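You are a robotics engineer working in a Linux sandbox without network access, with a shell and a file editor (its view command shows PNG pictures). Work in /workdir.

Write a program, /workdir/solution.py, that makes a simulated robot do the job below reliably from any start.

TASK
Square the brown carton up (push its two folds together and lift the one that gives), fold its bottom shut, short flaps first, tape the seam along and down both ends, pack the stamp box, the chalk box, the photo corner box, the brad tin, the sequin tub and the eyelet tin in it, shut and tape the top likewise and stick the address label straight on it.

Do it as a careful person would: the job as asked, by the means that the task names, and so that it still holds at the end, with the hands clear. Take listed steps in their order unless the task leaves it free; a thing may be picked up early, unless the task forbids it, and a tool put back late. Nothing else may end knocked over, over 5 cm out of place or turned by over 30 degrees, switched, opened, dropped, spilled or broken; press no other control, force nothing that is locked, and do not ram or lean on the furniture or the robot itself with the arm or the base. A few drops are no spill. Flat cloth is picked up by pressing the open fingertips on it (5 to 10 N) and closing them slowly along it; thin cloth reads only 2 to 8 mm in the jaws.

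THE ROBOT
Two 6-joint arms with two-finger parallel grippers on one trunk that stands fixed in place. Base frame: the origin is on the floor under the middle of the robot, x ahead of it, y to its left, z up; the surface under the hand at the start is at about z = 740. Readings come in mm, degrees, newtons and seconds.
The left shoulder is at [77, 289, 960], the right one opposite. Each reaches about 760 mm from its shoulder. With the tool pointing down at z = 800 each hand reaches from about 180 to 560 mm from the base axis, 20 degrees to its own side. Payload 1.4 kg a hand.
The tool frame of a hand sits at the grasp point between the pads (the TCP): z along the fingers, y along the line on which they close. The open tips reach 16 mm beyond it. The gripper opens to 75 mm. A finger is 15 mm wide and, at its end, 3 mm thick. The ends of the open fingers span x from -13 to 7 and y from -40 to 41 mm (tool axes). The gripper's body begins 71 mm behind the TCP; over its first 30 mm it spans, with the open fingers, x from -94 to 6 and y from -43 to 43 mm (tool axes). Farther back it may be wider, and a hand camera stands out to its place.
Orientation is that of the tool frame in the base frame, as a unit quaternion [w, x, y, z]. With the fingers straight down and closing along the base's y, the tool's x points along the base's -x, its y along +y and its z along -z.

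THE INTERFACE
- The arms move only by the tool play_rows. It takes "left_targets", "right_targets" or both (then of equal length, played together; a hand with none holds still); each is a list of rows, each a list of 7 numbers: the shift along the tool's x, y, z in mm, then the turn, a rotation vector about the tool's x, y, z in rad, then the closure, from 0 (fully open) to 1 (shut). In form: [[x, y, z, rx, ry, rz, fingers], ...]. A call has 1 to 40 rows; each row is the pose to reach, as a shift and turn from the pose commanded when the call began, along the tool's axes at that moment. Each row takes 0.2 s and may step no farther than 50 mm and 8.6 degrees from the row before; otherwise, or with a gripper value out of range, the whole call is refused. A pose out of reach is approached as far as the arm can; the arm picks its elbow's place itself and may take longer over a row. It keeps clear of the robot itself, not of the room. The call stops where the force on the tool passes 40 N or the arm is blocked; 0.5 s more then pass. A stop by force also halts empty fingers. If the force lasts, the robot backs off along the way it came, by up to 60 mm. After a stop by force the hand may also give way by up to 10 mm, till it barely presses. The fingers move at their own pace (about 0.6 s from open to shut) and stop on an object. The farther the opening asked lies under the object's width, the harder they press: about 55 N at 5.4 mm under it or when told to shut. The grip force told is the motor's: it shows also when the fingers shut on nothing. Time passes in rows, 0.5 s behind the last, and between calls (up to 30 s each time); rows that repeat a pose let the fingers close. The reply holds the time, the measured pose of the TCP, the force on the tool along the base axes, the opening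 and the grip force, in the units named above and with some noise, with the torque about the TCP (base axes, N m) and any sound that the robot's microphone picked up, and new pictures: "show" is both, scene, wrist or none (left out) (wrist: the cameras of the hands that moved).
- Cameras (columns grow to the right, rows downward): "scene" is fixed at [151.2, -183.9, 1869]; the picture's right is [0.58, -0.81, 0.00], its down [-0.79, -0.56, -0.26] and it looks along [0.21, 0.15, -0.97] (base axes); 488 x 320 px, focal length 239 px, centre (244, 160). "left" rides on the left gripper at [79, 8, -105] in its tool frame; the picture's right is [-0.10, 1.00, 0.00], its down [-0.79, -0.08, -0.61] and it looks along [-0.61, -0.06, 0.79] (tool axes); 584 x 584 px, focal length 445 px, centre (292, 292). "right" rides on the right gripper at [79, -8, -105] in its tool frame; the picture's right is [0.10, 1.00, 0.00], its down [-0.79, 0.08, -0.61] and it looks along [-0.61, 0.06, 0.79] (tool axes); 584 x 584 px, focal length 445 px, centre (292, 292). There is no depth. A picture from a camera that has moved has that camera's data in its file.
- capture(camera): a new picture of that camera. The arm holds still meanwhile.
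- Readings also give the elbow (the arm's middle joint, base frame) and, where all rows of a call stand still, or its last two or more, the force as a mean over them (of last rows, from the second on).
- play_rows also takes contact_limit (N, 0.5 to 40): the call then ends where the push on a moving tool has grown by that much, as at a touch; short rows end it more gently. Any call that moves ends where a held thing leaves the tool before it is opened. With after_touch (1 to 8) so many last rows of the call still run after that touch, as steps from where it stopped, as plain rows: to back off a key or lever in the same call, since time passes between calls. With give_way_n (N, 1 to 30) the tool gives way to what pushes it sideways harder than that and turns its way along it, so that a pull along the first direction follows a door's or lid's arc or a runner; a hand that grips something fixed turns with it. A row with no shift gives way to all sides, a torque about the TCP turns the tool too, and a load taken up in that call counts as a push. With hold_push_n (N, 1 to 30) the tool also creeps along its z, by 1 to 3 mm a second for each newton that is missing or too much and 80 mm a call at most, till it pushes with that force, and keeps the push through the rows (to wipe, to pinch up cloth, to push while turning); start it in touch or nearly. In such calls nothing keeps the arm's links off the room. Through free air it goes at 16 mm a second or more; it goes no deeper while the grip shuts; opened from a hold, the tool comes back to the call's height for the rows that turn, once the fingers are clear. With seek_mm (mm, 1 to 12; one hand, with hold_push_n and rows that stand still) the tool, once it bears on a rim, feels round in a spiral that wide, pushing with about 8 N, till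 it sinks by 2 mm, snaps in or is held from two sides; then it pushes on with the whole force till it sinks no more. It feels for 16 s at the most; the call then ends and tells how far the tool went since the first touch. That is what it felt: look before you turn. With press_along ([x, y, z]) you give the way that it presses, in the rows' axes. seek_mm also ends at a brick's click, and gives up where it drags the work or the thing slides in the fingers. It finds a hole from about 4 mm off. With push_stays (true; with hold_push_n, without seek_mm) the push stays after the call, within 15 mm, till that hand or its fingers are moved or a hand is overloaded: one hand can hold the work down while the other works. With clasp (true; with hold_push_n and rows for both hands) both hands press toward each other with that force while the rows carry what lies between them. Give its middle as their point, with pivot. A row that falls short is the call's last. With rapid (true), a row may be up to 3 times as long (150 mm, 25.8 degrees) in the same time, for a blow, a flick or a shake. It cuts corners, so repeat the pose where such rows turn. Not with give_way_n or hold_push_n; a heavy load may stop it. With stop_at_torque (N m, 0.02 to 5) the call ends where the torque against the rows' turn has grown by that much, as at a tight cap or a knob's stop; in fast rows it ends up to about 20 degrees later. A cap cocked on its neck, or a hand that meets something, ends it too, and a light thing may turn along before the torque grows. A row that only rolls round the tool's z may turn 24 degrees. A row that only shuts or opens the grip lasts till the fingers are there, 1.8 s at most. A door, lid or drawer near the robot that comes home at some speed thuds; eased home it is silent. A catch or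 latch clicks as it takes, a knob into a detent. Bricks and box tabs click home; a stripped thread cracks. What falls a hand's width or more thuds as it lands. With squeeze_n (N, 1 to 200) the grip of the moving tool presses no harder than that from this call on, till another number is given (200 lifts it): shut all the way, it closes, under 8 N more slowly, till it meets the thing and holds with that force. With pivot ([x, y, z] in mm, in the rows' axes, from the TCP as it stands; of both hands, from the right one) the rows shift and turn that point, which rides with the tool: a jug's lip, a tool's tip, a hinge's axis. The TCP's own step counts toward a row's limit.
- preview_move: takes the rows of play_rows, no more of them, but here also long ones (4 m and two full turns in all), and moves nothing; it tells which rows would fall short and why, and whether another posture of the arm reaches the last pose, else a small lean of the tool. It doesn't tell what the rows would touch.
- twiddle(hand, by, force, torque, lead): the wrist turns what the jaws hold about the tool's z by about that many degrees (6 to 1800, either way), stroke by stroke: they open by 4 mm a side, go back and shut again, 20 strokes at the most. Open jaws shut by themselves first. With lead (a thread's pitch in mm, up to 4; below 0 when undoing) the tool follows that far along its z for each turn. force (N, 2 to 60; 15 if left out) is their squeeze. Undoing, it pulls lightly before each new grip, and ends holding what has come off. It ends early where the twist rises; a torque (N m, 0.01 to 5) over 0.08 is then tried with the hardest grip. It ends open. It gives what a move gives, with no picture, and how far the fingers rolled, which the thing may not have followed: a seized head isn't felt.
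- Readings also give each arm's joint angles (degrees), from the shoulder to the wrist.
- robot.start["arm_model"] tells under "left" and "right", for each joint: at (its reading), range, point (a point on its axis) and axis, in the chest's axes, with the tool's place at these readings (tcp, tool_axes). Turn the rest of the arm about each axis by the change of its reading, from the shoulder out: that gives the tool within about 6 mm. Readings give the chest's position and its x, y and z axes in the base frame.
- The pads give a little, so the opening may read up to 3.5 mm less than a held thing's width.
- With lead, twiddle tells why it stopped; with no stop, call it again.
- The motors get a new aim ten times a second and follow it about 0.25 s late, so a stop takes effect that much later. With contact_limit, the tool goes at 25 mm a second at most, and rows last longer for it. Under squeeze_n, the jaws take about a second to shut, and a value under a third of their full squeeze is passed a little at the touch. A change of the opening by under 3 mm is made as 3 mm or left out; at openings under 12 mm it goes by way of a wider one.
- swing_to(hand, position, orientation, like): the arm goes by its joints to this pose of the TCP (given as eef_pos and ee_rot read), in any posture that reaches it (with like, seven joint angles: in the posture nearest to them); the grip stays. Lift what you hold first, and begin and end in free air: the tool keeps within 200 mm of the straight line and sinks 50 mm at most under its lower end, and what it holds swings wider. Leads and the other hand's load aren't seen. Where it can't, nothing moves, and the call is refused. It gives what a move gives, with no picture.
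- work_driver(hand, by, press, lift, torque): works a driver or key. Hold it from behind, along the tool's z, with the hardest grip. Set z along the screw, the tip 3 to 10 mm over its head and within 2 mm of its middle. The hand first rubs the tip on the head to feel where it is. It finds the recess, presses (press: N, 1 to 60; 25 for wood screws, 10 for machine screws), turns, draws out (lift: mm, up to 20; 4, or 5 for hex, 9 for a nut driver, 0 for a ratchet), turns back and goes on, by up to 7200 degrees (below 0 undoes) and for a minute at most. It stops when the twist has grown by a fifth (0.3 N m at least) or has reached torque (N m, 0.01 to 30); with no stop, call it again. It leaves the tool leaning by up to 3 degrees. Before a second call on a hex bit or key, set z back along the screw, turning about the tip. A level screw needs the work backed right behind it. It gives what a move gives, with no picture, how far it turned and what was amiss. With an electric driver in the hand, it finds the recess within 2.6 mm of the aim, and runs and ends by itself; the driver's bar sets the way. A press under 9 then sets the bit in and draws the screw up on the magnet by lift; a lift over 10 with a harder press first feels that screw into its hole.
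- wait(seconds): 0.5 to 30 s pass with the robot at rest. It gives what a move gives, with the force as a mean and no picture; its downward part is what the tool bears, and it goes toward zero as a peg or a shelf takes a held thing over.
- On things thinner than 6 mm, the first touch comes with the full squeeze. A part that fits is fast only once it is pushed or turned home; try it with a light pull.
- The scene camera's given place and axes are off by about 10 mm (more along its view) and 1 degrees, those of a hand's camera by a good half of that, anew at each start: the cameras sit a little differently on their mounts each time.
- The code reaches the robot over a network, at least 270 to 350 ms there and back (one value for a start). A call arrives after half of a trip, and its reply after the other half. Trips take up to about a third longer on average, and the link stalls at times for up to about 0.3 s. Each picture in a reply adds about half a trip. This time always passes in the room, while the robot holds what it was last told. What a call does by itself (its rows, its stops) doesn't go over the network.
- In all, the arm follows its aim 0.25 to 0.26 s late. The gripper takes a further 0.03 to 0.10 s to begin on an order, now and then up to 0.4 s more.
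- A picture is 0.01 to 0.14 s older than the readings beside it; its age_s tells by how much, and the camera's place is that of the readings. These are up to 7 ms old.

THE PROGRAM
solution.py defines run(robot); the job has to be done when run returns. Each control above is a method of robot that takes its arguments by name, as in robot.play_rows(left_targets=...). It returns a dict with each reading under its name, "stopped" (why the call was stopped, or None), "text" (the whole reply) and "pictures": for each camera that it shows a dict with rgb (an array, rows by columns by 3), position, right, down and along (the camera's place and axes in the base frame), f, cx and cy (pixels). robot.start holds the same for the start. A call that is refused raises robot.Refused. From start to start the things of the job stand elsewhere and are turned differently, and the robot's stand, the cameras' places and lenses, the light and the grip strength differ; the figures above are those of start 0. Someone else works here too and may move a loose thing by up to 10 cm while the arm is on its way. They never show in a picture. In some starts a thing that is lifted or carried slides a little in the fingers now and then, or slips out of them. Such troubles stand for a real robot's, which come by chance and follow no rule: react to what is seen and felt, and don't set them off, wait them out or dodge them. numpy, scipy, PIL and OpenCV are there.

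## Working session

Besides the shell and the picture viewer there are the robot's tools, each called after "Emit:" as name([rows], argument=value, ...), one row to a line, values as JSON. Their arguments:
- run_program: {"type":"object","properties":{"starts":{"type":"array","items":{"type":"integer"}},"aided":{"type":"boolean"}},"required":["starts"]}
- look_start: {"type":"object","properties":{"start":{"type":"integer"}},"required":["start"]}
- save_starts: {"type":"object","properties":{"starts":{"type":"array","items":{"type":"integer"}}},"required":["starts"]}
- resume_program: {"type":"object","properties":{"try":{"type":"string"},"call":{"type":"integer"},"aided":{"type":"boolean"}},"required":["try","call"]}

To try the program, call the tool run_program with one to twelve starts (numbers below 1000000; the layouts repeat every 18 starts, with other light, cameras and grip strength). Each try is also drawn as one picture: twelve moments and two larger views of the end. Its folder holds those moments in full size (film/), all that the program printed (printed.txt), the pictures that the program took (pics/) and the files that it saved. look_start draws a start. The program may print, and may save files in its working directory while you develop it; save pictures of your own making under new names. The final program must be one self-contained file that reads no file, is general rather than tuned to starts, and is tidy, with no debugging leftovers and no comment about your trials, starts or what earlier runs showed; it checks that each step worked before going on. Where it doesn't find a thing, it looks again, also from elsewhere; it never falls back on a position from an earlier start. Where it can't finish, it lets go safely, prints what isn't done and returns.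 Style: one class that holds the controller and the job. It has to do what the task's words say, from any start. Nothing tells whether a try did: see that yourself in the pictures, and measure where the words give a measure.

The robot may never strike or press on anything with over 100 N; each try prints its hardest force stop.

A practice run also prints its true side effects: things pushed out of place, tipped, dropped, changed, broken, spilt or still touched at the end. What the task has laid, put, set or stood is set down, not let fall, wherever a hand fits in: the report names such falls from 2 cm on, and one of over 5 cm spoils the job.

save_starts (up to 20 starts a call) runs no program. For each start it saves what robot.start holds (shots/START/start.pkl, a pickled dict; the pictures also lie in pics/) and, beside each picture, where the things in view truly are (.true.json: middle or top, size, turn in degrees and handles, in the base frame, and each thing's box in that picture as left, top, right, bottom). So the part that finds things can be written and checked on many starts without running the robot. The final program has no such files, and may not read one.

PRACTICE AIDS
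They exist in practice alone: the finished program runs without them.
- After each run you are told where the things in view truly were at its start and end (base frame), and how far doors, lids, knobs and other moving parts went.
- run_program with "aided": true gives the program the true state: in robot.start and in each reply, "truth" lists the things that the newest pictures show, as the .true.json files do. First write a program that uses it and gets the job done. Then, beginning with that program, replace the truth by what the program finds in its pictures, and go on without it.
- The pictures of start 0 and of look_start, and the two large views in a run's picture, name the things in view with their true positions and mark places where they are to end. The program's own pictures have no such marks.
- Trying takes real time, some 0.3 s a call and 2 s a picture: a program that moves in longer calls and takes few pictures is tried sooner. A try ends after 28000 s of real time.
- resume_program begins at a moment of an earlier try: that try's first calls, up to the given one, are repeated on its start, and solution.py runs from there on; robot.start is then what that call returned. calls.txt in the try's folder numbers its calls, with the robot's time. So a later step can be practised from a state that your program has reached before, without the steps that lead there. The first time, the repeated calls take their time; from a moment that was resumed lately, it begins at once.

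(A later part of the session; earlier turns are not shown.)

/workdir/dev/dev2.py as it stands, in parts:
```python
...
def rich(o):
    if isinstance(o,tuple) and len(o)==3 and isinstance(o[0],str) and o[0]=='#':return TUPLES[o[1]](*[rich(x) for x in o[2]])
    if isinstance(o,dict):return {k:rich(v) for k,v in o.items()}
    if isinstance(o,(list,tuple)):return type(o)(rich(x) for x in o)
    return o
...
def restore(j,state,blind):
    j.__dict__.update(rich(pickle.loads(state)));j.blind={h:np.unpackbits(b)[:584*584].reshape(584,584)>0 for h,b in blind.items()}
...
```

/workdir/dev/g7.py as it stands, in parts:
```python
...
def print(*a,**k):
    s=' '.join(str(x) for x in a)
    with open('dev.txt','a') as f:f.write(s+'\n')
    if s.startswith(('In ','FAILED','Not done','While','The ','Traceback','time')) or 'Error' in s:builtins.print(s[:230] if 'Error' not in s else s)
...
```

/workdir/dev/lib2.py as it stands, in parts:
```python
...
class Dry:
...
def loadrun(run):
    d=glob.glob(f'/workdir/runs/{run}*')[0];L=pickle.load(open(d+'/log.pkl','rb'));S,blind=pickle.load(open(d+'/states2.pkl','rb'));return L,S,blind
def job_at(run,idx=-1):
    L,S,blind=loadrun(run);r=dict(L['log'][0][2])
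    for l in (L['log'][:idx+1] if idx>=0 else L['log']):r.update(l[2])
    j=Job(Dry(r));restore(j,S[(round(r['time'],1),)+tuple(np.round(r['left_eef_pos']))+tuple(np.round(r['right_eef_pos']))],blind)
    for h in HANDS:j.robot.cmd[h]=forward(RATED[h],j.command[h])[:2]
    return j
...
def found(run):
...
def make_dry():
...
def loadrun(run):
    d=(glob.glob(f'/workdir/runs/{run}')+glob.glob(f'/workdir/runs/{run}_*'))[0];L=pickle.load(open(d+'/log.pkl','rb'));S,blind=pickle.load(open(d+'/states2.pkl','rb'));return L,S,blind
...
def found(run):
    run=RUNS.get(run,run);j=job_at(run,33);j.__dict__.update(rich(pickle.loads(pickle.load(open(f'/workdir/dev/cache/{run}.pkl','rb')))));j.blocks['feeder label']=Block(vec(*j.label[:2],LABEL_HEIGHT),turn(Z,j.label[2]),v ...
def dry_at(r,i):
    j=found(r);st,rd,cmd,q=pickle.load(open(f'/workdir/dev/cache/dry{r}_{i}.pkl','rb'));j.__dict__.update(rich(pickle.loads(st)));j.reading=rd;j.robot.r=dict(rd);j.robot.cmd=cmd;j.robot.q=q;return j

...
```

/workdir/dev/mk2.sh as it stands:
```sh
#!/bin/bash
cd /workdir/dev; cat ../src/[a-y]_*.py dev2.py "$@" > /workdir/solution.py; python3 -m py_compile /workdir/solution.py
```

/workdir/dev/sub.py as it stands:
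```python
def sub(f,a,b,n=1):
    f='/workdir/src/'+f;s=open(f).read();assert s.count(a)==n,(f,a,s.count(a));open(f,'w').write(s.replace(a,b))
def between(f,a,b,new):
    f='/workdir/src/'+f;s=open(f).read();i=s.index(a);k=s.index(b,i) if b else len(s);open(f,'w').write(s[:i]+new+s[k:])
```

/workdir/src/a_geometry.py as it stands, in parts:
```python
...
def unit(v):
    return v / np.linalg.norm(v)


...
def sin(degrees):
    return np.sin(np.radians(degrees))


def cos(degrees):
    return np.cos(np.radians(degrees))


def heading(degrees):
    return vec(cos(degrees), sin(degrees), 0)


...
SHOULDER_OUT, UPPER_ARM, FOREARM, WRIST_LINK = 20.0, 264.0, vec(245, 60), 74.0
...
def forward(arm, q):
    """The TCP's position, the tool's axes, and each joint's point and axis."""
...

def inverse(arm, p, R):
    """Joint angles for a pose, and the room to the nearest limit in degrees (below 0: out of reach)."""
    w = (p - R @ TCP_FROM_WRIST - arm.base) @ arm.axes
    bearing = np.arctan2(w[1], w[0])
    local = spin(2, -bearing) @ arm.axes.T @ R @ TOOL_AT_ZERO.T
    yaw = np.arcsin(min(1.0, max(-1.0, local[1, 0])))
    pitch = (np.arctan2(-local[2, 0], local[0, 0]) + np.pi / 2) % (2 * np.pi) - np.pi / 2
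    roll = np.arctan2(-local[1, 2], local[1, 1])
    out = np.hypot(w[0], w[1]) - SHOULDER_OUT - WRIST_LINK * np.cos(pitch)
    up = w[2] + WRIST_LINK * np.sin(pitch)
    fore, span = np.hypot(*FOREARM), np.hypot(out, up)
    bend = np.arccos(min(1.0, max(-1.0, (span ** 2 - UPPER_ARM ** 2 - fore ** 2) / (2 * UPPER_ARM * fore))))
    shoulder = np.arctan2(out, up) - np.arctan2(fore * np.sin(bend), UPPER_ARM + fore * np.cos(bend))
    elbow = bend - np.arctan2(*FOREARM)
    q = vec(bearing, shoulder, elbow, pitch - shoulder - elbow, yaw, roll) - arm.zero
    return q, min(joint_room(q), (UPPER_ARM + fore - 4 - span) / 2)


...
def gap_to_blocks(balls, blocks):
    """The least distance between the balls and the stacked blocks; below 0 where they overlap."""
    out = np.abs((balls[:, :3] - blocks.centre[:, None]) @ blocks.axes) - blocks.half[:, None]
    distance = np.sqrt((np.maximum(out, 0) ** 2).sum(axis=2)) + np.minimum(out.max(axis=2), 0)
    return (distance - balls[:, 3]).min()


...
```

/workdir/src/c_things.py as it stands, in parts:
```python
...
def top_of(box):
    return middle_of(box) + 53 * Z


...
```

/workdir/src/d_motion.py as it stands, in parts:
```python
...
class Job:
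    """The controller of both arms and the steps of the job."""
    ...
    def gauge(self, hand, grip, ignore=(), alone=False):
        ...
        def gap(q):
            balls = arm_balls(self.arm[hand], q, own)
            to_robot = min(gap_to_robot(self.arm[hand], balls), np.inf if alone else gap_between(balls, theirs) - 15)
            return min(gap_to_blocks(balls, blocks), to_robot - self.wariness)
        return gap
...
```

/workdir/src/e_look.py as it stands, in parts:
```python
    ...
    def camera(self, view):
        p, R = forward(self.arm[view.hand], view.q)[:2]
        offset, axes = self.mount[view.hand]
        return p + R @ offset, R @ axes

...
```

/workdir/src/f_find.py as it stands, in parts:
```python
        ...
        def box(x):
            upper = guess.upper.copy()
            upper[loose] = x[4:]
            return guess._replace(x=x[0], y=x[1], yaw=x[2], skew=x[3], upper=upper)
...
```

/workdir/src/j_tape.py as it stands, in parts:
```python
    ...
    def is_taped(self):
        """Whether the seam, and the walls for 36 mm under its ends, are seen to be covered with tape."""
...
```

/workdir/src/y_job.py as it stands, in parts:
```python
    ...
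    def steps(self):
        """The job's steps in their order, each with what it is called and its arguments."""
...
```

```bash
cd /workdir/dev; export OMP_NUM_THREADS=1; (timeout 570 python3 t2.py 1 27 2 0 4 5 6 > t2a.txt 2>&1 &) ; timeout 570 python3 t2.py 1 27 7 8 13 16 1 > t2b.txt 2>&1; sleep 5; cat t2a.txt t2b.txt | sed 's/press([^)]*)r30 //g'
```

```text
2 set_a:ch set_a:ph tape[399 14 27 18 55 57 -84] r15 <10 fold_short_f {cmd: 1}> <11 fold_long_fl {cmd: -4}> tape[399 14 27 17 55 56 -86] r15 <12 tape_seam {cmd: 2}> shift:st set_a:st <15 pack {feede: 4}> <17 pack {chalk: 4}> set_a:br tape[420 85 36 16 55 60 -88] r8 <22 fold_short_f {cmd: 4}> <23 fold_long_fl {cmd: -7}> tape[420 85 36 15 55 61 -87] r8 <24 tape_seam {robot: 6, cmd: -4}> label(35, -35, -30, 1) <25 stick_label {wall: 8, feede: -15}> 1538s cpu97
0 set_a:st set_a:ch set_a:ph tape[395 11 27 18 55 52 -86] r17 tape[395 11 27 16 55 52 -86] r17 <12 tape_seam {cmd: 8}> set_a:ch <16 pack {stamp: 3}> set_a:se tape[414 89 38 17 54 59 -88] r8 tape[414 89 38 15 54 59 -88] r8 <24 tape_seam {cmd: 4}> label(40, -35, -35, 1) <25 stick_label {feede: -16}> 1600s cpu93
4 set_a:ch set_a:ph set_a:se tape[404 -1 27 24 55 58 -84] r17 <10 fold_short_f {cmd: 6}> <11 fold_long_fl {cmd: -7}> tape[404 -1 27 21 55 56 -84] r17 <12 tape_seam {cmd: 7}> <16 pack {stamp: 3}> tape[439 14 31 24 56 61 -84] r13 <23 fold_long_fl {cmd: -5}> tape[439 14 31 24 55 61 -84] r13 <24 tape_seam  TROUBLE the left hand cannot reach [190. 379. 964.][tape_seam, tape_near_end, travel, go, move]> 1291s cpu81
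5 set_a:ph set_a:ey tape[396 10 27 20 55 55 -84] r15 <11 fold_long_fl {cmd: 3}> tape[396 10 27 17 55 56 -85] r15 <12 tape_seam {cmd: 2}> set_a:se tape[440 18 28 19 55 60 -85] r11 <23 fold_long_fl {cmd: 3}> tape[440 18 28 21 55 60 -85] r11 <24 tape_seam {cmd: 5}> label(25, -35, 0, -1) <25 stick_label {feede: -16}> 1524s cpu90
7 set_a:st set_a:ch set_a:ph tape[407 11 25 21 56 60 -82] r13 <10 fold_short_f {cmd: -8}> <11 fold_long_fl {cmd: -10}> tape[407 11 25 23 56 61 -86] r13 <12 tape_seam {cmd: 5}> <13 turn_upright  TROUBLE the left hand cannot reach [ 389.   97. 1002.][turn_upright, turn_over, begin, travel, go, move]> 705s cpu44
8 set_a:st tape[403  4 26 26 55 53 -84] r16 <10 fold_short_f {cmd: 4}> <11 fold_long_fl {cmd: -7}> tape[403  4 26 27 55 53 -84] r16 <12 tape_seam {cmd: -3}> shift:ph tape[444  8 30 21 55 60 -81] r12 <22 fold_short_f {cmd: 7}> <23 fold_long_fl {cmd: -7}> tape[444  8 30 24 55 62 -82] r13 <24 tape_seam {cmd: 2}> label(25, -35, 0, -1) <25 stick_label {feede: -16}> 1482s cpu88
13 set_a:st set_a:ch set_a:se tape[400 19 26 19 55 57 -86] r15 <10 fold_short_f {cmd: -5}> <11 fold_long_fl {cmd: -9}> tape[400 19 26 17 55 56 -87] r15 <12 tape_seam {cmd: 2}> tape[429 55 30 15 55 60 -88] r8 <22 fold_short_f {cmd: -1}> <23 fold_long_fl {cmd: -8}> tape[429 55 30 15 55 60 -87] r8 <24 tape_seam {robot: 6, cmd: -1}> label(25, -35, 0, 1) <25 stick_label {feede: -16, cmd: 2}> 1540s cpu86
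16 set_a:se tape[401  7 25 17 55 56 -84] r15 <10 fold_short_f {cmd: 4}> <11 fold_long_fl {cmd: -2}> tape[401  7 25 15 54 55 -84] r15 <12 tape_seam {cmd: 1}> set_a:st <16 pack {stamp: 4}> set_a:ph <17 pack {chalk: 4}> <19 pack {feede: 7}> tape[441 21 28 27 55 61 -84] r11 <22 fold_short_f {cmd: 6}> <23 fold_long_fl {cmd: -2}> tape[441 21 28 21 55 62 -84] r11 <24 tape_seam {cmd: -1}> label(25, -35, 0, -1) <25 stick_label {feede: -16, cmd: 6}> 1527s cpu88
1 <1 park_gun {robot: -14}> tape[386 33 29 20 55 57 -86] r14 <10 fold_short_f {cmd: 1}> <11 fold_long_fl {cmd: -8}> tape[386 33 29 21 55 57 -86] r14 <12 tape_seam {cmd: 3}> shift:st tape[405 65 38 56 55 62 -88] r1 <22 fold_short_f {cmd: 1}> <23 fold_long_fl {cmd: -8}> tape[405 65 38 15 55 62 -88] r1 <24 tape_seam  TROUBLE the left hand cannot reach [  35.  351. 1003.][tape_seam, tape_near_end, travel, go, move]> 1194s cpu76
```

```bash
cd /workdir/dev; export OMP_NUM_THREADS=1; sed -n '/^def find_way/,$p' ../src/a_geometry.py; cat > c7.py <<'E'
exec(open('lib2.py').read())
r,i=int(sys.argv[1]),int(sys.argv[2]);j=dry_at(r,i) if i>1 else found(r);make_dry();Job.search=lambda j,n:None;Job.has_dropped=lambda j,h:False;_w=Job.width;Job.width=lambda j,h:max(_w(j,h),3)
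_fw=find_way;LAST=[]
def find_way(s,g,gap,rnd,m):
    w=_fw(s,g,gap,rnd,m);LAST.append((s,g,gap,m,w));return w
tag,f,*args=j.steps()[i]
try:f(*args)
except Trouble as x:print(x)
for s,g,gap,m,w in LAST[-1:] if i>1 else LAST:
    print('margin',m,'gaps',gap(s),gap(g))
    for a,b in zip(w,w[1:]):
        arm=j.arm['left'];print(np.degrees(b).round(),np.degrees(inverse(arm,*forward(arm,b)[:2])[0]).round(),[round(gap(a+t*(b-a))) for t in np.linspace(0,1,12)],[round(inverse(arm,*forward(arm,a+t*(b-a))[:2])[1]) for t in np.linspace(0,1,12)])
E
python3 c7.py 1 24;python3 c7.py 7 13; python3 c7.py 1 1
```

```text
def find_way(start, goal, gap, random, margin):
    """Joint angles that lead from start to goal with room to spare, by two trees that grow together."""
    reach = np.array([450.0, 450, 350, 250, 200, 110])
    ends = [(q, gap(q) - 2) for q in (start, goal)]

    def span(a, b):
        return np.linalg.norm((a - b) * reach, axis=-1)

    def advance(a, b):
        """The farthest free place on the straight way from a to b."""
        count = int(span(a, b) / 14) + 1
        for i in range(1, count + 1):
            q = a + (b - a) * i / count
            if gap(q) < min([margin] + [room + 0.2 * span(q, end) for end, room in ends]):
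                return a + (b - a) * (i - 1) / count
        return b

    if advance(start, goal) is goal:
        return [start, goal]
    trees = [[[start]], [[goal]]]
    for attempt in range(1500):
        spread = random.uniform(0.05, 0.7)
        target = start + (goal - start) * random.choice([0, random.random(), 1]) + random.normal(0, spread, 6)
        target = np.clip(target, JOINT_RANGE[:, 0] + 0.08, JOINT_RANGE[:, 1] - 0.08)
        target[2] = max(target[2], -1.0)
        branches = []
        for tree in trees[::1 if attempt % 2 else -1]:
            branch = tree[np.argmin(span(np.array([b[-1] for b in tree]), target))]
            wanted, target = target, advance(branch[-1], target)
            branches.append(branch + [target])
            if span(branch[-1], target) > 1:
                tree.append(branches[-1])
        if target is wanted:
            first, second = branches[::1 if attempt % 2 else -1]
            way = first + second[-2::-1]
            for _ in range(60):
                i = random.integers(len(way) - 2)
                k = random.integers(i + 1, len(way) - 1)
                a, b = (way[n] + random.random() * (way[n + 1] - way[n]) for n in (i, k))
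                if advance(a, b) is b:
                    way = way[:i + 1] + [a, b] + way[k + 1:]
            short = [start]
            while len(way) > 1:
                way = way[next((k for k in range(len(way) - 1, 1, -1) if advance(way[0], way[k]) is way[k]), 1):]
                short.append(way[0])
            return short
    return None
the left hand cannot reach [  35.  351. 1003.]
margin 22 gaps 64.01426784316959 -10.767279436496828
[-44. -76.  37.  51. -31.  57.] [ 136.  -43.   40.  169.   29. -123.] [64, 93, 111, 110, 106, 100, 92, 83, 71, 59, 45, 31] [14, 19, 23, 27, 31, 35, 40, 41, 37, 29, 20, -81]
[-80. -52.  71. -38.  22.  14.] [-80. -52.  71. -38.  22.  14.] [31, 34, 38, 42, 46, 49, 51, 36, 26, 30, 29, 28] [-81, 14, 16, 18, 21, 23, 25, 27, 24, 21, 17, 14]
[-73. -34.  69. -51.  18.   6.] [-73. -34.  69. -51.  18.   6.] [28, 28, 28, 28, 29, 31, 33, 33, 32, 32, 31, 31] [14, 14, 15, 15, 15, 15, 15, 15, 16, 16, 16, 16]
[-68. -13.  64. -57.  15.  -1.] [-68. -13.  64. -57.  15.  -1.] [31, 28, 25, 23, 20, 17, 14, 10, 6, 3, 0, -1] [16, 16, 17, 17, 18, 18, 19, 19, 19, 20, 20, 21]
[-66.  -8.  63. -56.  14.   0.] [-66.  -8.  63. -56.  14.   0.] [-1, -3, -4, -6, -7, -8, -9, -10, -10, -11, -11, -11] [21, 21, 21, 21, 21, 21, 21, 22, 22, 22, 22, 22]
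the left hand cannot reach [ 389.   97. 1002.]
margin 22 gaps 66.23153920231714 -5.399211027598145
[  2. -55. -40.  80. -44. 111.] [-178.    9.  -26.  208.   49.  -69.] [66, 98, 103, 107, 108, 108, 105, 100, 93, 84, 74, 62] [13, 13, 12, 12, 11, 11, 10, 10, -125, -123, -121, -120]
[-42.  -2.  75. -69.  42.  -2.] [-42.  -2.  75. -69.  42.  -2.] [62, 69, 76, 82, 88, 93, 97, 101, 104, 94, 44, 18] [-120, -126, -131, 38, 48, 57, 62, 51, 41, 30, 20, 10]
[-46.   5.  78. -71.  39. -12.] [-46.   5.  78. -71.  39. -12.] [18, 15, 12, 11, 9, 8, 7, 6, 5, 4, 3, 3] [10, 9, 9, 9, 9, 8, 8, 8, 8, 7, 7, 7]
[-49.   9.  79. -70.  36. -17.] [-49.   9.  79. -70.  36. -17.] [3, 2, 1, 0, -1, -1, -2, -3, -4, -4, -5, -5] [7, 7, 7, 7, 7, 7, 7, 7, 6, 6, 6, 6]
margin 22 gaps 37.42136991101596 41.569387923337544
[ -9.  -3.  21.  74.   0. -12.] [ -9.  -3.  21.  74.   0. -12.] [37, 38, 38, 39, 39, 40, 41, 41, 41, 41, 42, 42] [10, 11, 11, 11, 12, 12, 12, 13, 13, 13, 14, 14]
margin 22 gaps 42.30054528015614 17.0
[-10.   7.  44.  38.  -1. -12.] [-10.   7.  44.  38.  -1. -12.] [42, 42, 40, 40, 42, 45, 49, 43, 38, 35, 28, 17] [10, 13, 17, 21, 24, 28, 31, 35, 39, 42, 43, 41]
margin 22 gaps 7.241403974854791 43.999999999999886
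[ 43.  27.  22.  40.  -0. -59.] [ 43.  27.  22.  40.  -0. -59.] [7, 20, 34, 46, 35, 38, 57, 55, 53, 50, 47, 44] [41, 43, 45, 47, 49, 49, 49, 48, 48, 48, 48, 48]
```

```bash
cd /workdir/dev; export OMP_NUM_THREADS=1; python3 - <<'E'
from sub import *
sub('a_geometry.py','''def inverse(arm, p, R):''','''def outreach(q):
    """How far the wrist is out from the base's axis."""
    pitches = np.cumsum(q[1:4])
    return SHOULDER_OUT + UPPER_ARM * np.sin(pitches[0]) + FOREARM @ [np.cos(pitches[1]), np.sin(pitches[1])] + WRIST_LINK * np.cos(pitches[2])


def inverse(arm, p, R):''')
sub('d_motion.py',"return min(gap_to_blocks(balls, blocks), to_robot - self.wariness)","return min(gap_to_blocks(balls, blocks), to_robot - self.wariness, outreach(q) - 50)")
E
python3 c7.py 1 24 & python3 c7.py 7 13; wait;  (timeout 470 python3 t2.py 1 27 4 9 10 11 > t2a.txt 2>&1 &) ; timeout 470 python3 t2.py 1 27 7 6 1 12 > t2b.txt 2>&1; sleep 15; cat t2a.txt t2b.txt | sed 's/press([^)]*)r30 //g; s/<[0-9]* fold_[a-z_]* {cmd: -\?[0-9]*}> //g'
```

```text
margin 22 gaps 19.938926261462342 59.50541052485974
[14. 51. -9. 58. 38. 14.] [14. 51. -9. 58. 38. 14.] [20, 20, 21, 21, 21, 21, 22, 22, 22, 23, 23, 23] [31, 31, 30, 30, 30, 30, 30, 30, 30, 30, 30, 30]
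[19. 36. -7. 65. 27.  7.] [19. 36. -7. 65. 27.  7.] [23, 23, 23, 24, 24, 25, 25, 26, 26, 28, 29, 30] [30, 29, 29, 28, 28, 27, 26, 26, 25, 25, 24, 23]
[ 43.   2.  -1.  76.  -0. -11.] [ 43.   2.  -1.  76.  -0. -11.] [30, 27, 24, 24, 26, 32, 42, 53, 65, 75, 65, 60] [23, 22, 21, 20, 19, 18, 17, 16, 15, 14, 13, 12]
margin 22 gaps 53.062205686029785 58.59095040898655
[ -6.  34. -14.  66. -21.  78.] [ -6.  34. -14.  66. -21.  78.] [53, 55, 61, 68, 79, 93, 106, 101, 91, 79, 67, 59] [12, 13, 14, 14, 15, 16, 17, 18, 19, 20, 21, 22]
4 set_a:ch set_a:ph set_a:se tape[404 -1 27 24 55 58 -84] r17 tape[404 -1 27 21 55 56 -84] r17 <12 tape_seam {cmd: 7}> <17 pack {chalk: 4}> tape[442  0 29 25 55 61 -84] r13 tape[442  0 29 24 55 61 -84] r13 <24 tape_seam {cmd: 7}> label(25, -35, 0, -1) <25 stick_label {feede: -16, cmd: 6}> 1551s cpu92
9 set_a:ph <4 clear_away {feede: 6}> tape[405 10 25 24 55 61 -86] r14 tape[405 10 25 23 55 61 -85] r14 <12 tape_seam {cmd: -9}> tape[413 87 35 17 50 56 -86] r-1 tape[413 87 35 15 51 62 -88] r3 <24 tape_seam {robot: 1, cmd: -4}> label(25, -35, 0, -1) <25 stick_label {feede: -16}> 1464s cpu80
10 set_a:st set_a:ch tape[400 11 26 17 54 56 -84] r15 tape[400 11 26 17 54 56 -85] r15 <12 tape_seam {cmd: 5}> <16 pack {stamp: 4}> set_a:ph tape[439 46 33 18 55 61 -79] r10 tape[439 46 33 19 55 61 -79] r11 <24 tape_seam {cmd: 1}> label(25, -35, 0, -1) <25 stick_label {feede: -16, cmd: 6}> 1534s cpu78
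11 tape[400 16 26 19 55 57 -86] r15 tape[400 16 26 15 54 55 -85] r15 <12 tape_seam {cmd: 3}> shift:st set_a:st tape[419 66 34 21 54 61 -88] r7 tape[419 66 34 16 54 61 -88] r7 <24 tape_seam {cmd: -5}> label(35, -35, 0, 1) <25 stick_label {feede: -15, cmd: 5}> 1496s cpu77
 tape[406 14 26 18 55 57 -82] r15 <12 tape_seam {cmd: 2}> <16 pack {robot: 7}> tape[437 30 27 17 54 60 -87] r9 tape[437 30 27 20 55 61 -88] r11 <24 tape_seam {cmd: 2}> label(25, -35, 0, -1) <25 stick_label {feede: -16, cmd: 4}> 1468s cpu90
7 set_a:st set_a:ch set_a:ph tape[407 11 25 21 56 60 -82] r13 tape[407 11 25 23 56 61 -86] r13 <12 tape_seam {cmd: 5}> set_a:st <15 pack {photo: 3}> <16 pack {stamp: 3}> tape[442 21 27 47 55 62 -83] r8 tape[442 21 27 45 55 62 -83] r8 <24 tape_seam {cmd: -6}> label(25, -35, 0, -1) <25 stick_label {feede: -16, cmd: -5}> 1525s cpu92
6 set_a:ph tape[406 14 26 37 55 54 -82] r14 tape[406 14 26 19 55 57 -83] r15 <12 tape_seam {cmd: -5}> <16 pack {robot: 7, stamp: 3}> tape[448 29 28 17 54 58 -79] r10 tape[448 29 28 18 55 60 -80] r10 <24 tape_seam {cmd: -1}> label(25, -35, 0, -1) <25 stick_label {feede: -16, cmd: 3}> 1465s cpu81
1 <1 park_gun {robot: -14}> tape[388 32 30 24 54 60 -85] r14 tape[388 32 30 21 55 59 -87] r14 <12 tape_seam {cmd: 5}> shift:st tape[406 66 37 20 55 61 -88] r2 tape[406 66 37 15 55 62 -88] r2 <24 tape_seam {robot: 2, leafl: 7, cmd: -3}> label(40, -35, 0, 1) <25 stick_label {feede: -16}> <27 tidy_up {robot: 1}> 1452s cpu71
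12 set_a:se <6 clear_away {feede: 4}> <8 square_up {cmd: 7}> <9 stand_up {cmd: -3}> tape[402 10 27 24 55 60 -86] r14 tape[402 10 27 21 55 59 -87] r15 <12 tape_seam {cmd: 0}> <13 turn_upright {cmd: 0}> set_a:ch <16 pack {stamp: 4}> <17 pack {chalk: 4}> tape[439 36 27 19 55 61 -87] r11 tape[439 36 27 17 55 59 -87] r11 <24 tape_seam {robot: 6, cmd: 0}> label(25, -35, 0, -1) <25 stick_label {feede: -16, cmd: 1}> 1496s cpu81
```

```bash
cd /workdir/dev; export OMP_NUM_THREADS=1; cat dev2.py | head -70; cat gs.py; grep -n "def redness_at" -A16 ../src/e_look.py
```

```text
import pickle, time, traceback
np.set_printoptions(precision=1,suppress=True,linewidth=170)
A=vec
TUPLES={'Held':Held,'Aim':Aim,'Block':Block,'Arm':Arm,'Carton':Carton,'View':View}
def plain(o):
    if isinstance(o,tuple) and hasattr(o,'_fields'):return ('#',type(o).__name__,[({} if f=='masks' else plain(x)) for f,x in zip(o._fields,o)])
    if isinstance(o,dict):return {k:plain(v) for k,v in o.items()}
    if isinstance(o,(list,tuple)):return type(o)(plain(x) for x in o)
    return o
def rich(o):
    if isinstance(o,tuple) and len(o)==3 and isinstance(o[0],str) and o[0]=='#':return TUPLES[o[1]](*[rich(x) for x in o[2]])
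    if isinstance(o,dict):return {k:rich(v) for k,v in o.items()}
    if isinstance(o,(list,tuple)):return type(o)(rich(x) for x in o)
    return o
def dump(j,full=False):return pickle.dumps(plain({k:v for k,v in j.__dict__.items() if k not in('robot','reading') and (full or k!='blind')}))
class Logged:
    def __init__(s,robot):s.r=robot;s.start=robot.start;s.Refused=robot.Refused;s.log=[('start',{},robot.start)];s.n=0;s.states={};s.fits=[];s.views=[];s.T={}
    def __getattr__(s,name):
        f=getattr(s.r,name)
        def call(**kw):
            s.snap();r=f(**kw);s.n+=1;s.log.append((name,kw,{k:v for k,v in r.items() if k!='pictures'}))
            for t in r.get('truth',[]):s.T[t['name'].replace('brown carton ','').replace('brown ','')]=dict(t,n=s.n)
            ex=[l for l in r['text'].split('\n') if not l.startswith(('stops so far','time','left_','right_','chest','left joints','right joints','pictures'))]
            if ex and name!='capture':print('  TEXT',s.n,' | '.join(ex)[:200])
            return r
        return call
    def snap(s):s.states[s.key()]=dump(s.j)
    def key(s):r=s.j.reading;return (round(r['time'],1),)+tuple(np.round(r['left_eef_pos']))+tuple(np.round(r['right_eef_pos']))
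    def save(s):
        s.snap();pickle.dump((s.states,{h:np.packbits(b) for h,b in s.j.blind.items()}),open('states2.pkl','wb'));pickle.dump(dict(log=s.log,views=s.views),open('log.pkl','wb'))
def restore(j,state,blind):
    j.__dict__.update(rich(pickle.loads(state)));j.blind={h:np.unpackbits(b)[:584*584].reshape(584,584)>0 for h,b in blind.items()}
_snap=Job.snap
def snap(j,hand):
    v=_snap(j,hand)
    if isinstance(j.robot,Logged):j.robot.views.append((j.robot.n,plain(v),dump(j),j.reading.get('truth')))
    return v
Job.snap=snap
def run(robot):
    robot=Logged(robot);j=Job(robot);robot.j=j;j.resumed=False
    if robot.start['time']>0:
        import glob
        k=np.array(robot.key());best=(9,None)
        for f in sorted(glob.glob('/workdir/runs/*/states2.pkl'))[::-1]:
            S,blind=pickle.load(open(f,'rb'))
            for kk,v in S.items():
                d=np.abs(np.array(kk)-k).max()
                if d<best[0]:best=(d,v,blind,f)
            if best[0]<1.1:break
        if best[1] is None:print('NO STATE')
        else:restore(j,*best[1:3]);print('state',best[0],best[3]);j.resumed=True
    try:experiment(j)
    except Exception:print('\n'.join(l for l in traceback.format_exc().split('\n') if not l.startswith('    '))[-700:])
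    robot.save()
_fit_box=Job.fit_box
def fit_box(j,V,g,w):
    b,q=_fit_box(j,V,g,w);j.lastq=q
    if q<.9:print(f'    fit n{len(V)} wide{int(w)} q{q:.2f}',vec(*b[:3],b.skew),b.upper)
    return b,q
Job.fit_box=fit_box
def flaps(j):
    T=j.robot.T;f=lambda n:f"{T[n]['now']:.0f}" if n in T and T[n]['n']>j.robot.n-3 else '-'
    return 'W'+f('left wall')+'/'+f('back wall')+' B'+'/'.join(f(s+' bottom flap') for s in('left','right','front','back'))+' T'+'/'.join(f(s+' top flap') for s in('left','right','front','back'))
_inspect=Job.inspect
def inspect(j,*g):
    _inspect(j,*g);T=j.robot.T;b=j.box;e=''
    if 'carton' in T and T['carton']['n']>j.robot.n-3:
        t=T['carton'];e=min((panels(b)[f'box wall {k}'].centre-t['centre'] for k in(1,3)),key=np.linalg.norm);e=f"err{e} {wrap(b.yaw-t['yaw'],180):.1f}"
    print(f'  [{j.robot.n}] box',vec(*b[:3],b.skew).round(),b.upper.round(),f'q{j.lastq:.2f}',e,flaps(j))
def steps_until(j,last,verbose={}):
    for i,(tag,f,*args) in enumerate(j.steps()+[('tidy',j.tidy_up)]):
        if getattr(j,'stage',0)<=i<=last:
            j.stage=i;VERBOSE[0]=verbose.get(i,0)
            if not j.attempt(f,*args):print('FAILED',i,tag);break
            j.stage=i+1
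    print('time',j.reading['time'])
52:    def redness_at(self, view, points, normals):
53-        """The red tint at some points of surfaces; nan where the view does not show them."""
54-        eye, axes = self.camera(view)
55-        (f, cx, cy), seen = view.lens, (points - eye) @ axes
56-        where = (seen[:, :2] / seen[:, 2:] * f + [cx - 0.5, cy - 0.5]).T[::-1]
57-        red = np.where(self.blind[view.hand], np.nan, tints(view.rgb)[0])
58-        rays = (points - eye) / np.linalg.norm(seen, axis=1)[:, None]
59-        shown = ((rays * normals).sum(axis=1) < -0.2) & self.unhidden(view, rays, ("box", "leaflet", "gun", "feeder", *ITEMS)) & (seen[:, 2] > 0)
60-        return np.where(shown, ndimage.map_coordinates(red, where, order=0, cval=np.nan), np.nan)
61-
62-    def unhidden(self, view, rays, ignore):
63-        """Which rays of a view meet neither the robot nor a known thing other than those to ignore."""
64-        eye = self.camera(view)[0]
65-        blocks = [b for name, b in self.blocks.items() if not name.startswith(ignore + ("table", "wall"))] + ROBOT_BLOCKS[:1]
66-        balls = view.other[:, :3] - eye
67-        distance = np.linalg.norm(balls, axis=1)
68-        past_arm = rays @ balls.T < np.sqrt(np.maximum(distance ** 2 - (view.other[:, 3] + 8) ** 2, 0))
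```

```bash
cd /workdir/dev; export OMP_NUM_THREADS=1; cat > c8.py <<'E'
exec(open('lib2.py').read())
for run in sys.argv[1:]:
    L,S,blind=loadrun(run);V=L['views'];out=[]
    for a,b in zip(V,V[1:]):
        va,vb=rich(a[1]),rich(b[1])
        if va.hand!='right' or vb.hand!='left':continue
        j=job_at(run,0) if 0 else Job(Dry(dict(L['log'][0][2])));restore(j,b[2],blind)
        if j.box is None or j.box.upper[1]<89 or j.held['left'].name:continue
        e,ax=j.camera(va);pt=top_of(j.box)-114*heading(j.box.yaw)-36*Z;d=pt-e
        if np.degrees(np.arccos(unit(d)@ax[:,2]))>8:continue
        it=iter((va,vb));j.look=lambda *s:next(it)
        _f=np.fmax;C=[]
        np.fmax=lambda *x:C.append(_f(*x)) or C[-1]
        ok=j.is_taped();np.fmax=_f;c=C[-1]
        out.append(f"{b[0]}:{ok} share{np.mean(c>=4.5):.2f} bare{np.sum(np.isfinite(c)&(c<4.5))} ends{np.isfinite(c[:7]).sum()},{np.isfinite(c[-7:]).sum()}")
    print(run,out)
E
python3 c8.py 123_start1 123_start9 123_start10 123_start11 123_start12 123_start14 123_start15 123_start2 123_start5
```

```text
123_start1 []
123_start9 []
123_start10 []
123_start11 []
123_start12 []
123_start14 ['365:True share1.00 bare0 ends7,7']
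123_start15 []
123_start2 []
123_start5 []
```

```bash
cd /workdir/dev; export OMP_NUM_THREADS=1; grep -n "bare" ../runs/123_start1/dev.txt; grep -n "def bare_length" -A16 ../runs/123_start1/solution.py | grep -n "sights"; sed -i 's/>8:continue/>25 or np.linalg.norm(d)>380:continue/' c8.py; python3 c8.py 123_start1 123_start9 123_start10 123_start11 123_start12 123_start14 123_start15 123_start2 123_start5;  grep -n "    def face" -A42 ../src/e_look.py
```

```text
86:  bare 0
166:  bare 20
226:  bare 0
7:1886-        sights = [("right", points[0], 300, self.box.yaw + 20, 50), ("left", points[-1], 280, self.box.yaw - 125, 40)]
8:1887-        views, contrast = [self.look(*sight) for sight in sights], np.full(len(way), -np.inf)
123_start1 ['281:True share1.00 bare0 ends7,7', '588:False share0.93 bare5 ends7,7', '669:True share1.00 bare0 ends7,7']
123_start9 ['330:True share1.00 bare0 ends7,7', '629:True share1.00 bare0 ends7,7']
123_start10 ['344:True share1.00 bare0 ends7,7', '619:False share0.03 bare58 ends7,0', '687:True share1.00 bare0 ends7,7']
123_start11 ['278:True share1.00 bare0 ends7,7', '594:True share1.00 bare0 ends7,7']
123_start12 ['317:False share0.06 bare56 ends7,0', '390:True share1.00 bare0 ends7,7', '766:True share1.00 bare0 ends7,7']
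123_start14 ['365:True share1.00 bare0 ends7,7', '698:True share1.00 bare0 ends7,7']
123_start15 ['321:True share1.00 bare0 ends7,7', '640:True share1.00 bare0 ends7,7']
123_start2 ['300:True share1.00 bare0 ends7,7']
123_start5 []
18:    def face(self, hand, target, distance, azimuth, elevation):
19-        """Points a hand's camera at a target, as nearly from the wished direction as the room allows."""
20-        room, offset = self.room(hand, 0.0), self.mount[hand][0]
21-
22-        def pose(x):
23-            ray = turn(Z, x[0]) @ vec(cos(x[1]), 0, -sin(x[1]))
24-            R = turn(ray, x[3]) @ down(x[0], 61 - x[1])
25-            return target - x[2] * ray - R @ offset, R
26-
27-        def score(x):
28-            return min(room(*pose(x)), 35) - 0.3 * np.hypot(x[0] - azimuth, x[1] - elevation) - 0.05 * np.hypot(x[2] - distance, x[3])
29-        for swing in (0, 15, -15):
30-            with suppress(NoWay):
31-                return self.travel(hand, *pose(climb(score, (azimuth + swing, elevation, distance, 0), (20, 15, 30, 30), self.random, 15)[0]), 0.0)
32-        raise NoWay(f"the {hand} camera cannot be turned to {np.round(target)}")
33-
34-    def look(self, hand, *sight):
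35-        self.face(hand, *sight)
36-        return self.snap(hand)
37-
38-    def mask(self, view, colours):
39-        """The pixels of a view that have one of the colours."""
40-        if not view.masks:
41-            red, blue, bright = tints(view.rgb)
42-            red, blue = red - self.cast[view.hand][0], blue - self.cast[view.hand][1]
43-            strength, direction = np.hypot(red, blue), np.degrees(np.arctan2(blue, red))
44-            for name, (least, most, way, tolerance) in COLOURS.items():
45-                view.masks[name] = (strength > least) & (strength < most) & (np.abs(wrap(direction - way)) < tolerance) & (bright > 25)
46-            lit = np.percentile(bright[~self.blind[view.hand]], 75)
47-            view.masks["paper"] = (strength < 9) & (bright > 0.68 * lit)
48-            view.masks["slate"] = (strength < 14) & (bright < 0.48 * lit)
49-            view.masks["glare"] = view.rgb.min(axis=2) > 247
50-        return np.any([view.masks[name] for name in colours], axis=0)
51-
52-    def redness_at(self, view, points, normals):
53-        """The red tint at some points of surfaces; nan where the view does not show them."""
54-        eye, axes = self.camera(view)
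55-        (f, cx, cy), seen = view.lens, (points - eye) @ axes
56-        where = (seen[:, :2] / seen[:, 2:] * f + [cx - 0.5, cy - 0.5]).T[::-1]
57-        red = np.where(self.blind[view.hand], np.nan, tints(view.rgb)[0])
58-        rays = (points - eye) / np.linalg.norm(seen, axis=1)[:, None]
59-        shown = ((rays * normals).sum(axis=1) < -0.2) & self.unhidden(view, rays, ("box", "leaflet", "gun", "feeder", *ITEMS)) & (seen[:, 2] > 0)
60-        return np.where(shown, ndimage.map_coordinates(red, where, order=0, cval=np.nan), np.nan)
```

```bash
cd /workdir/dev; ./mk2.sh gs.py g7.py
```

```text
(no output)
```

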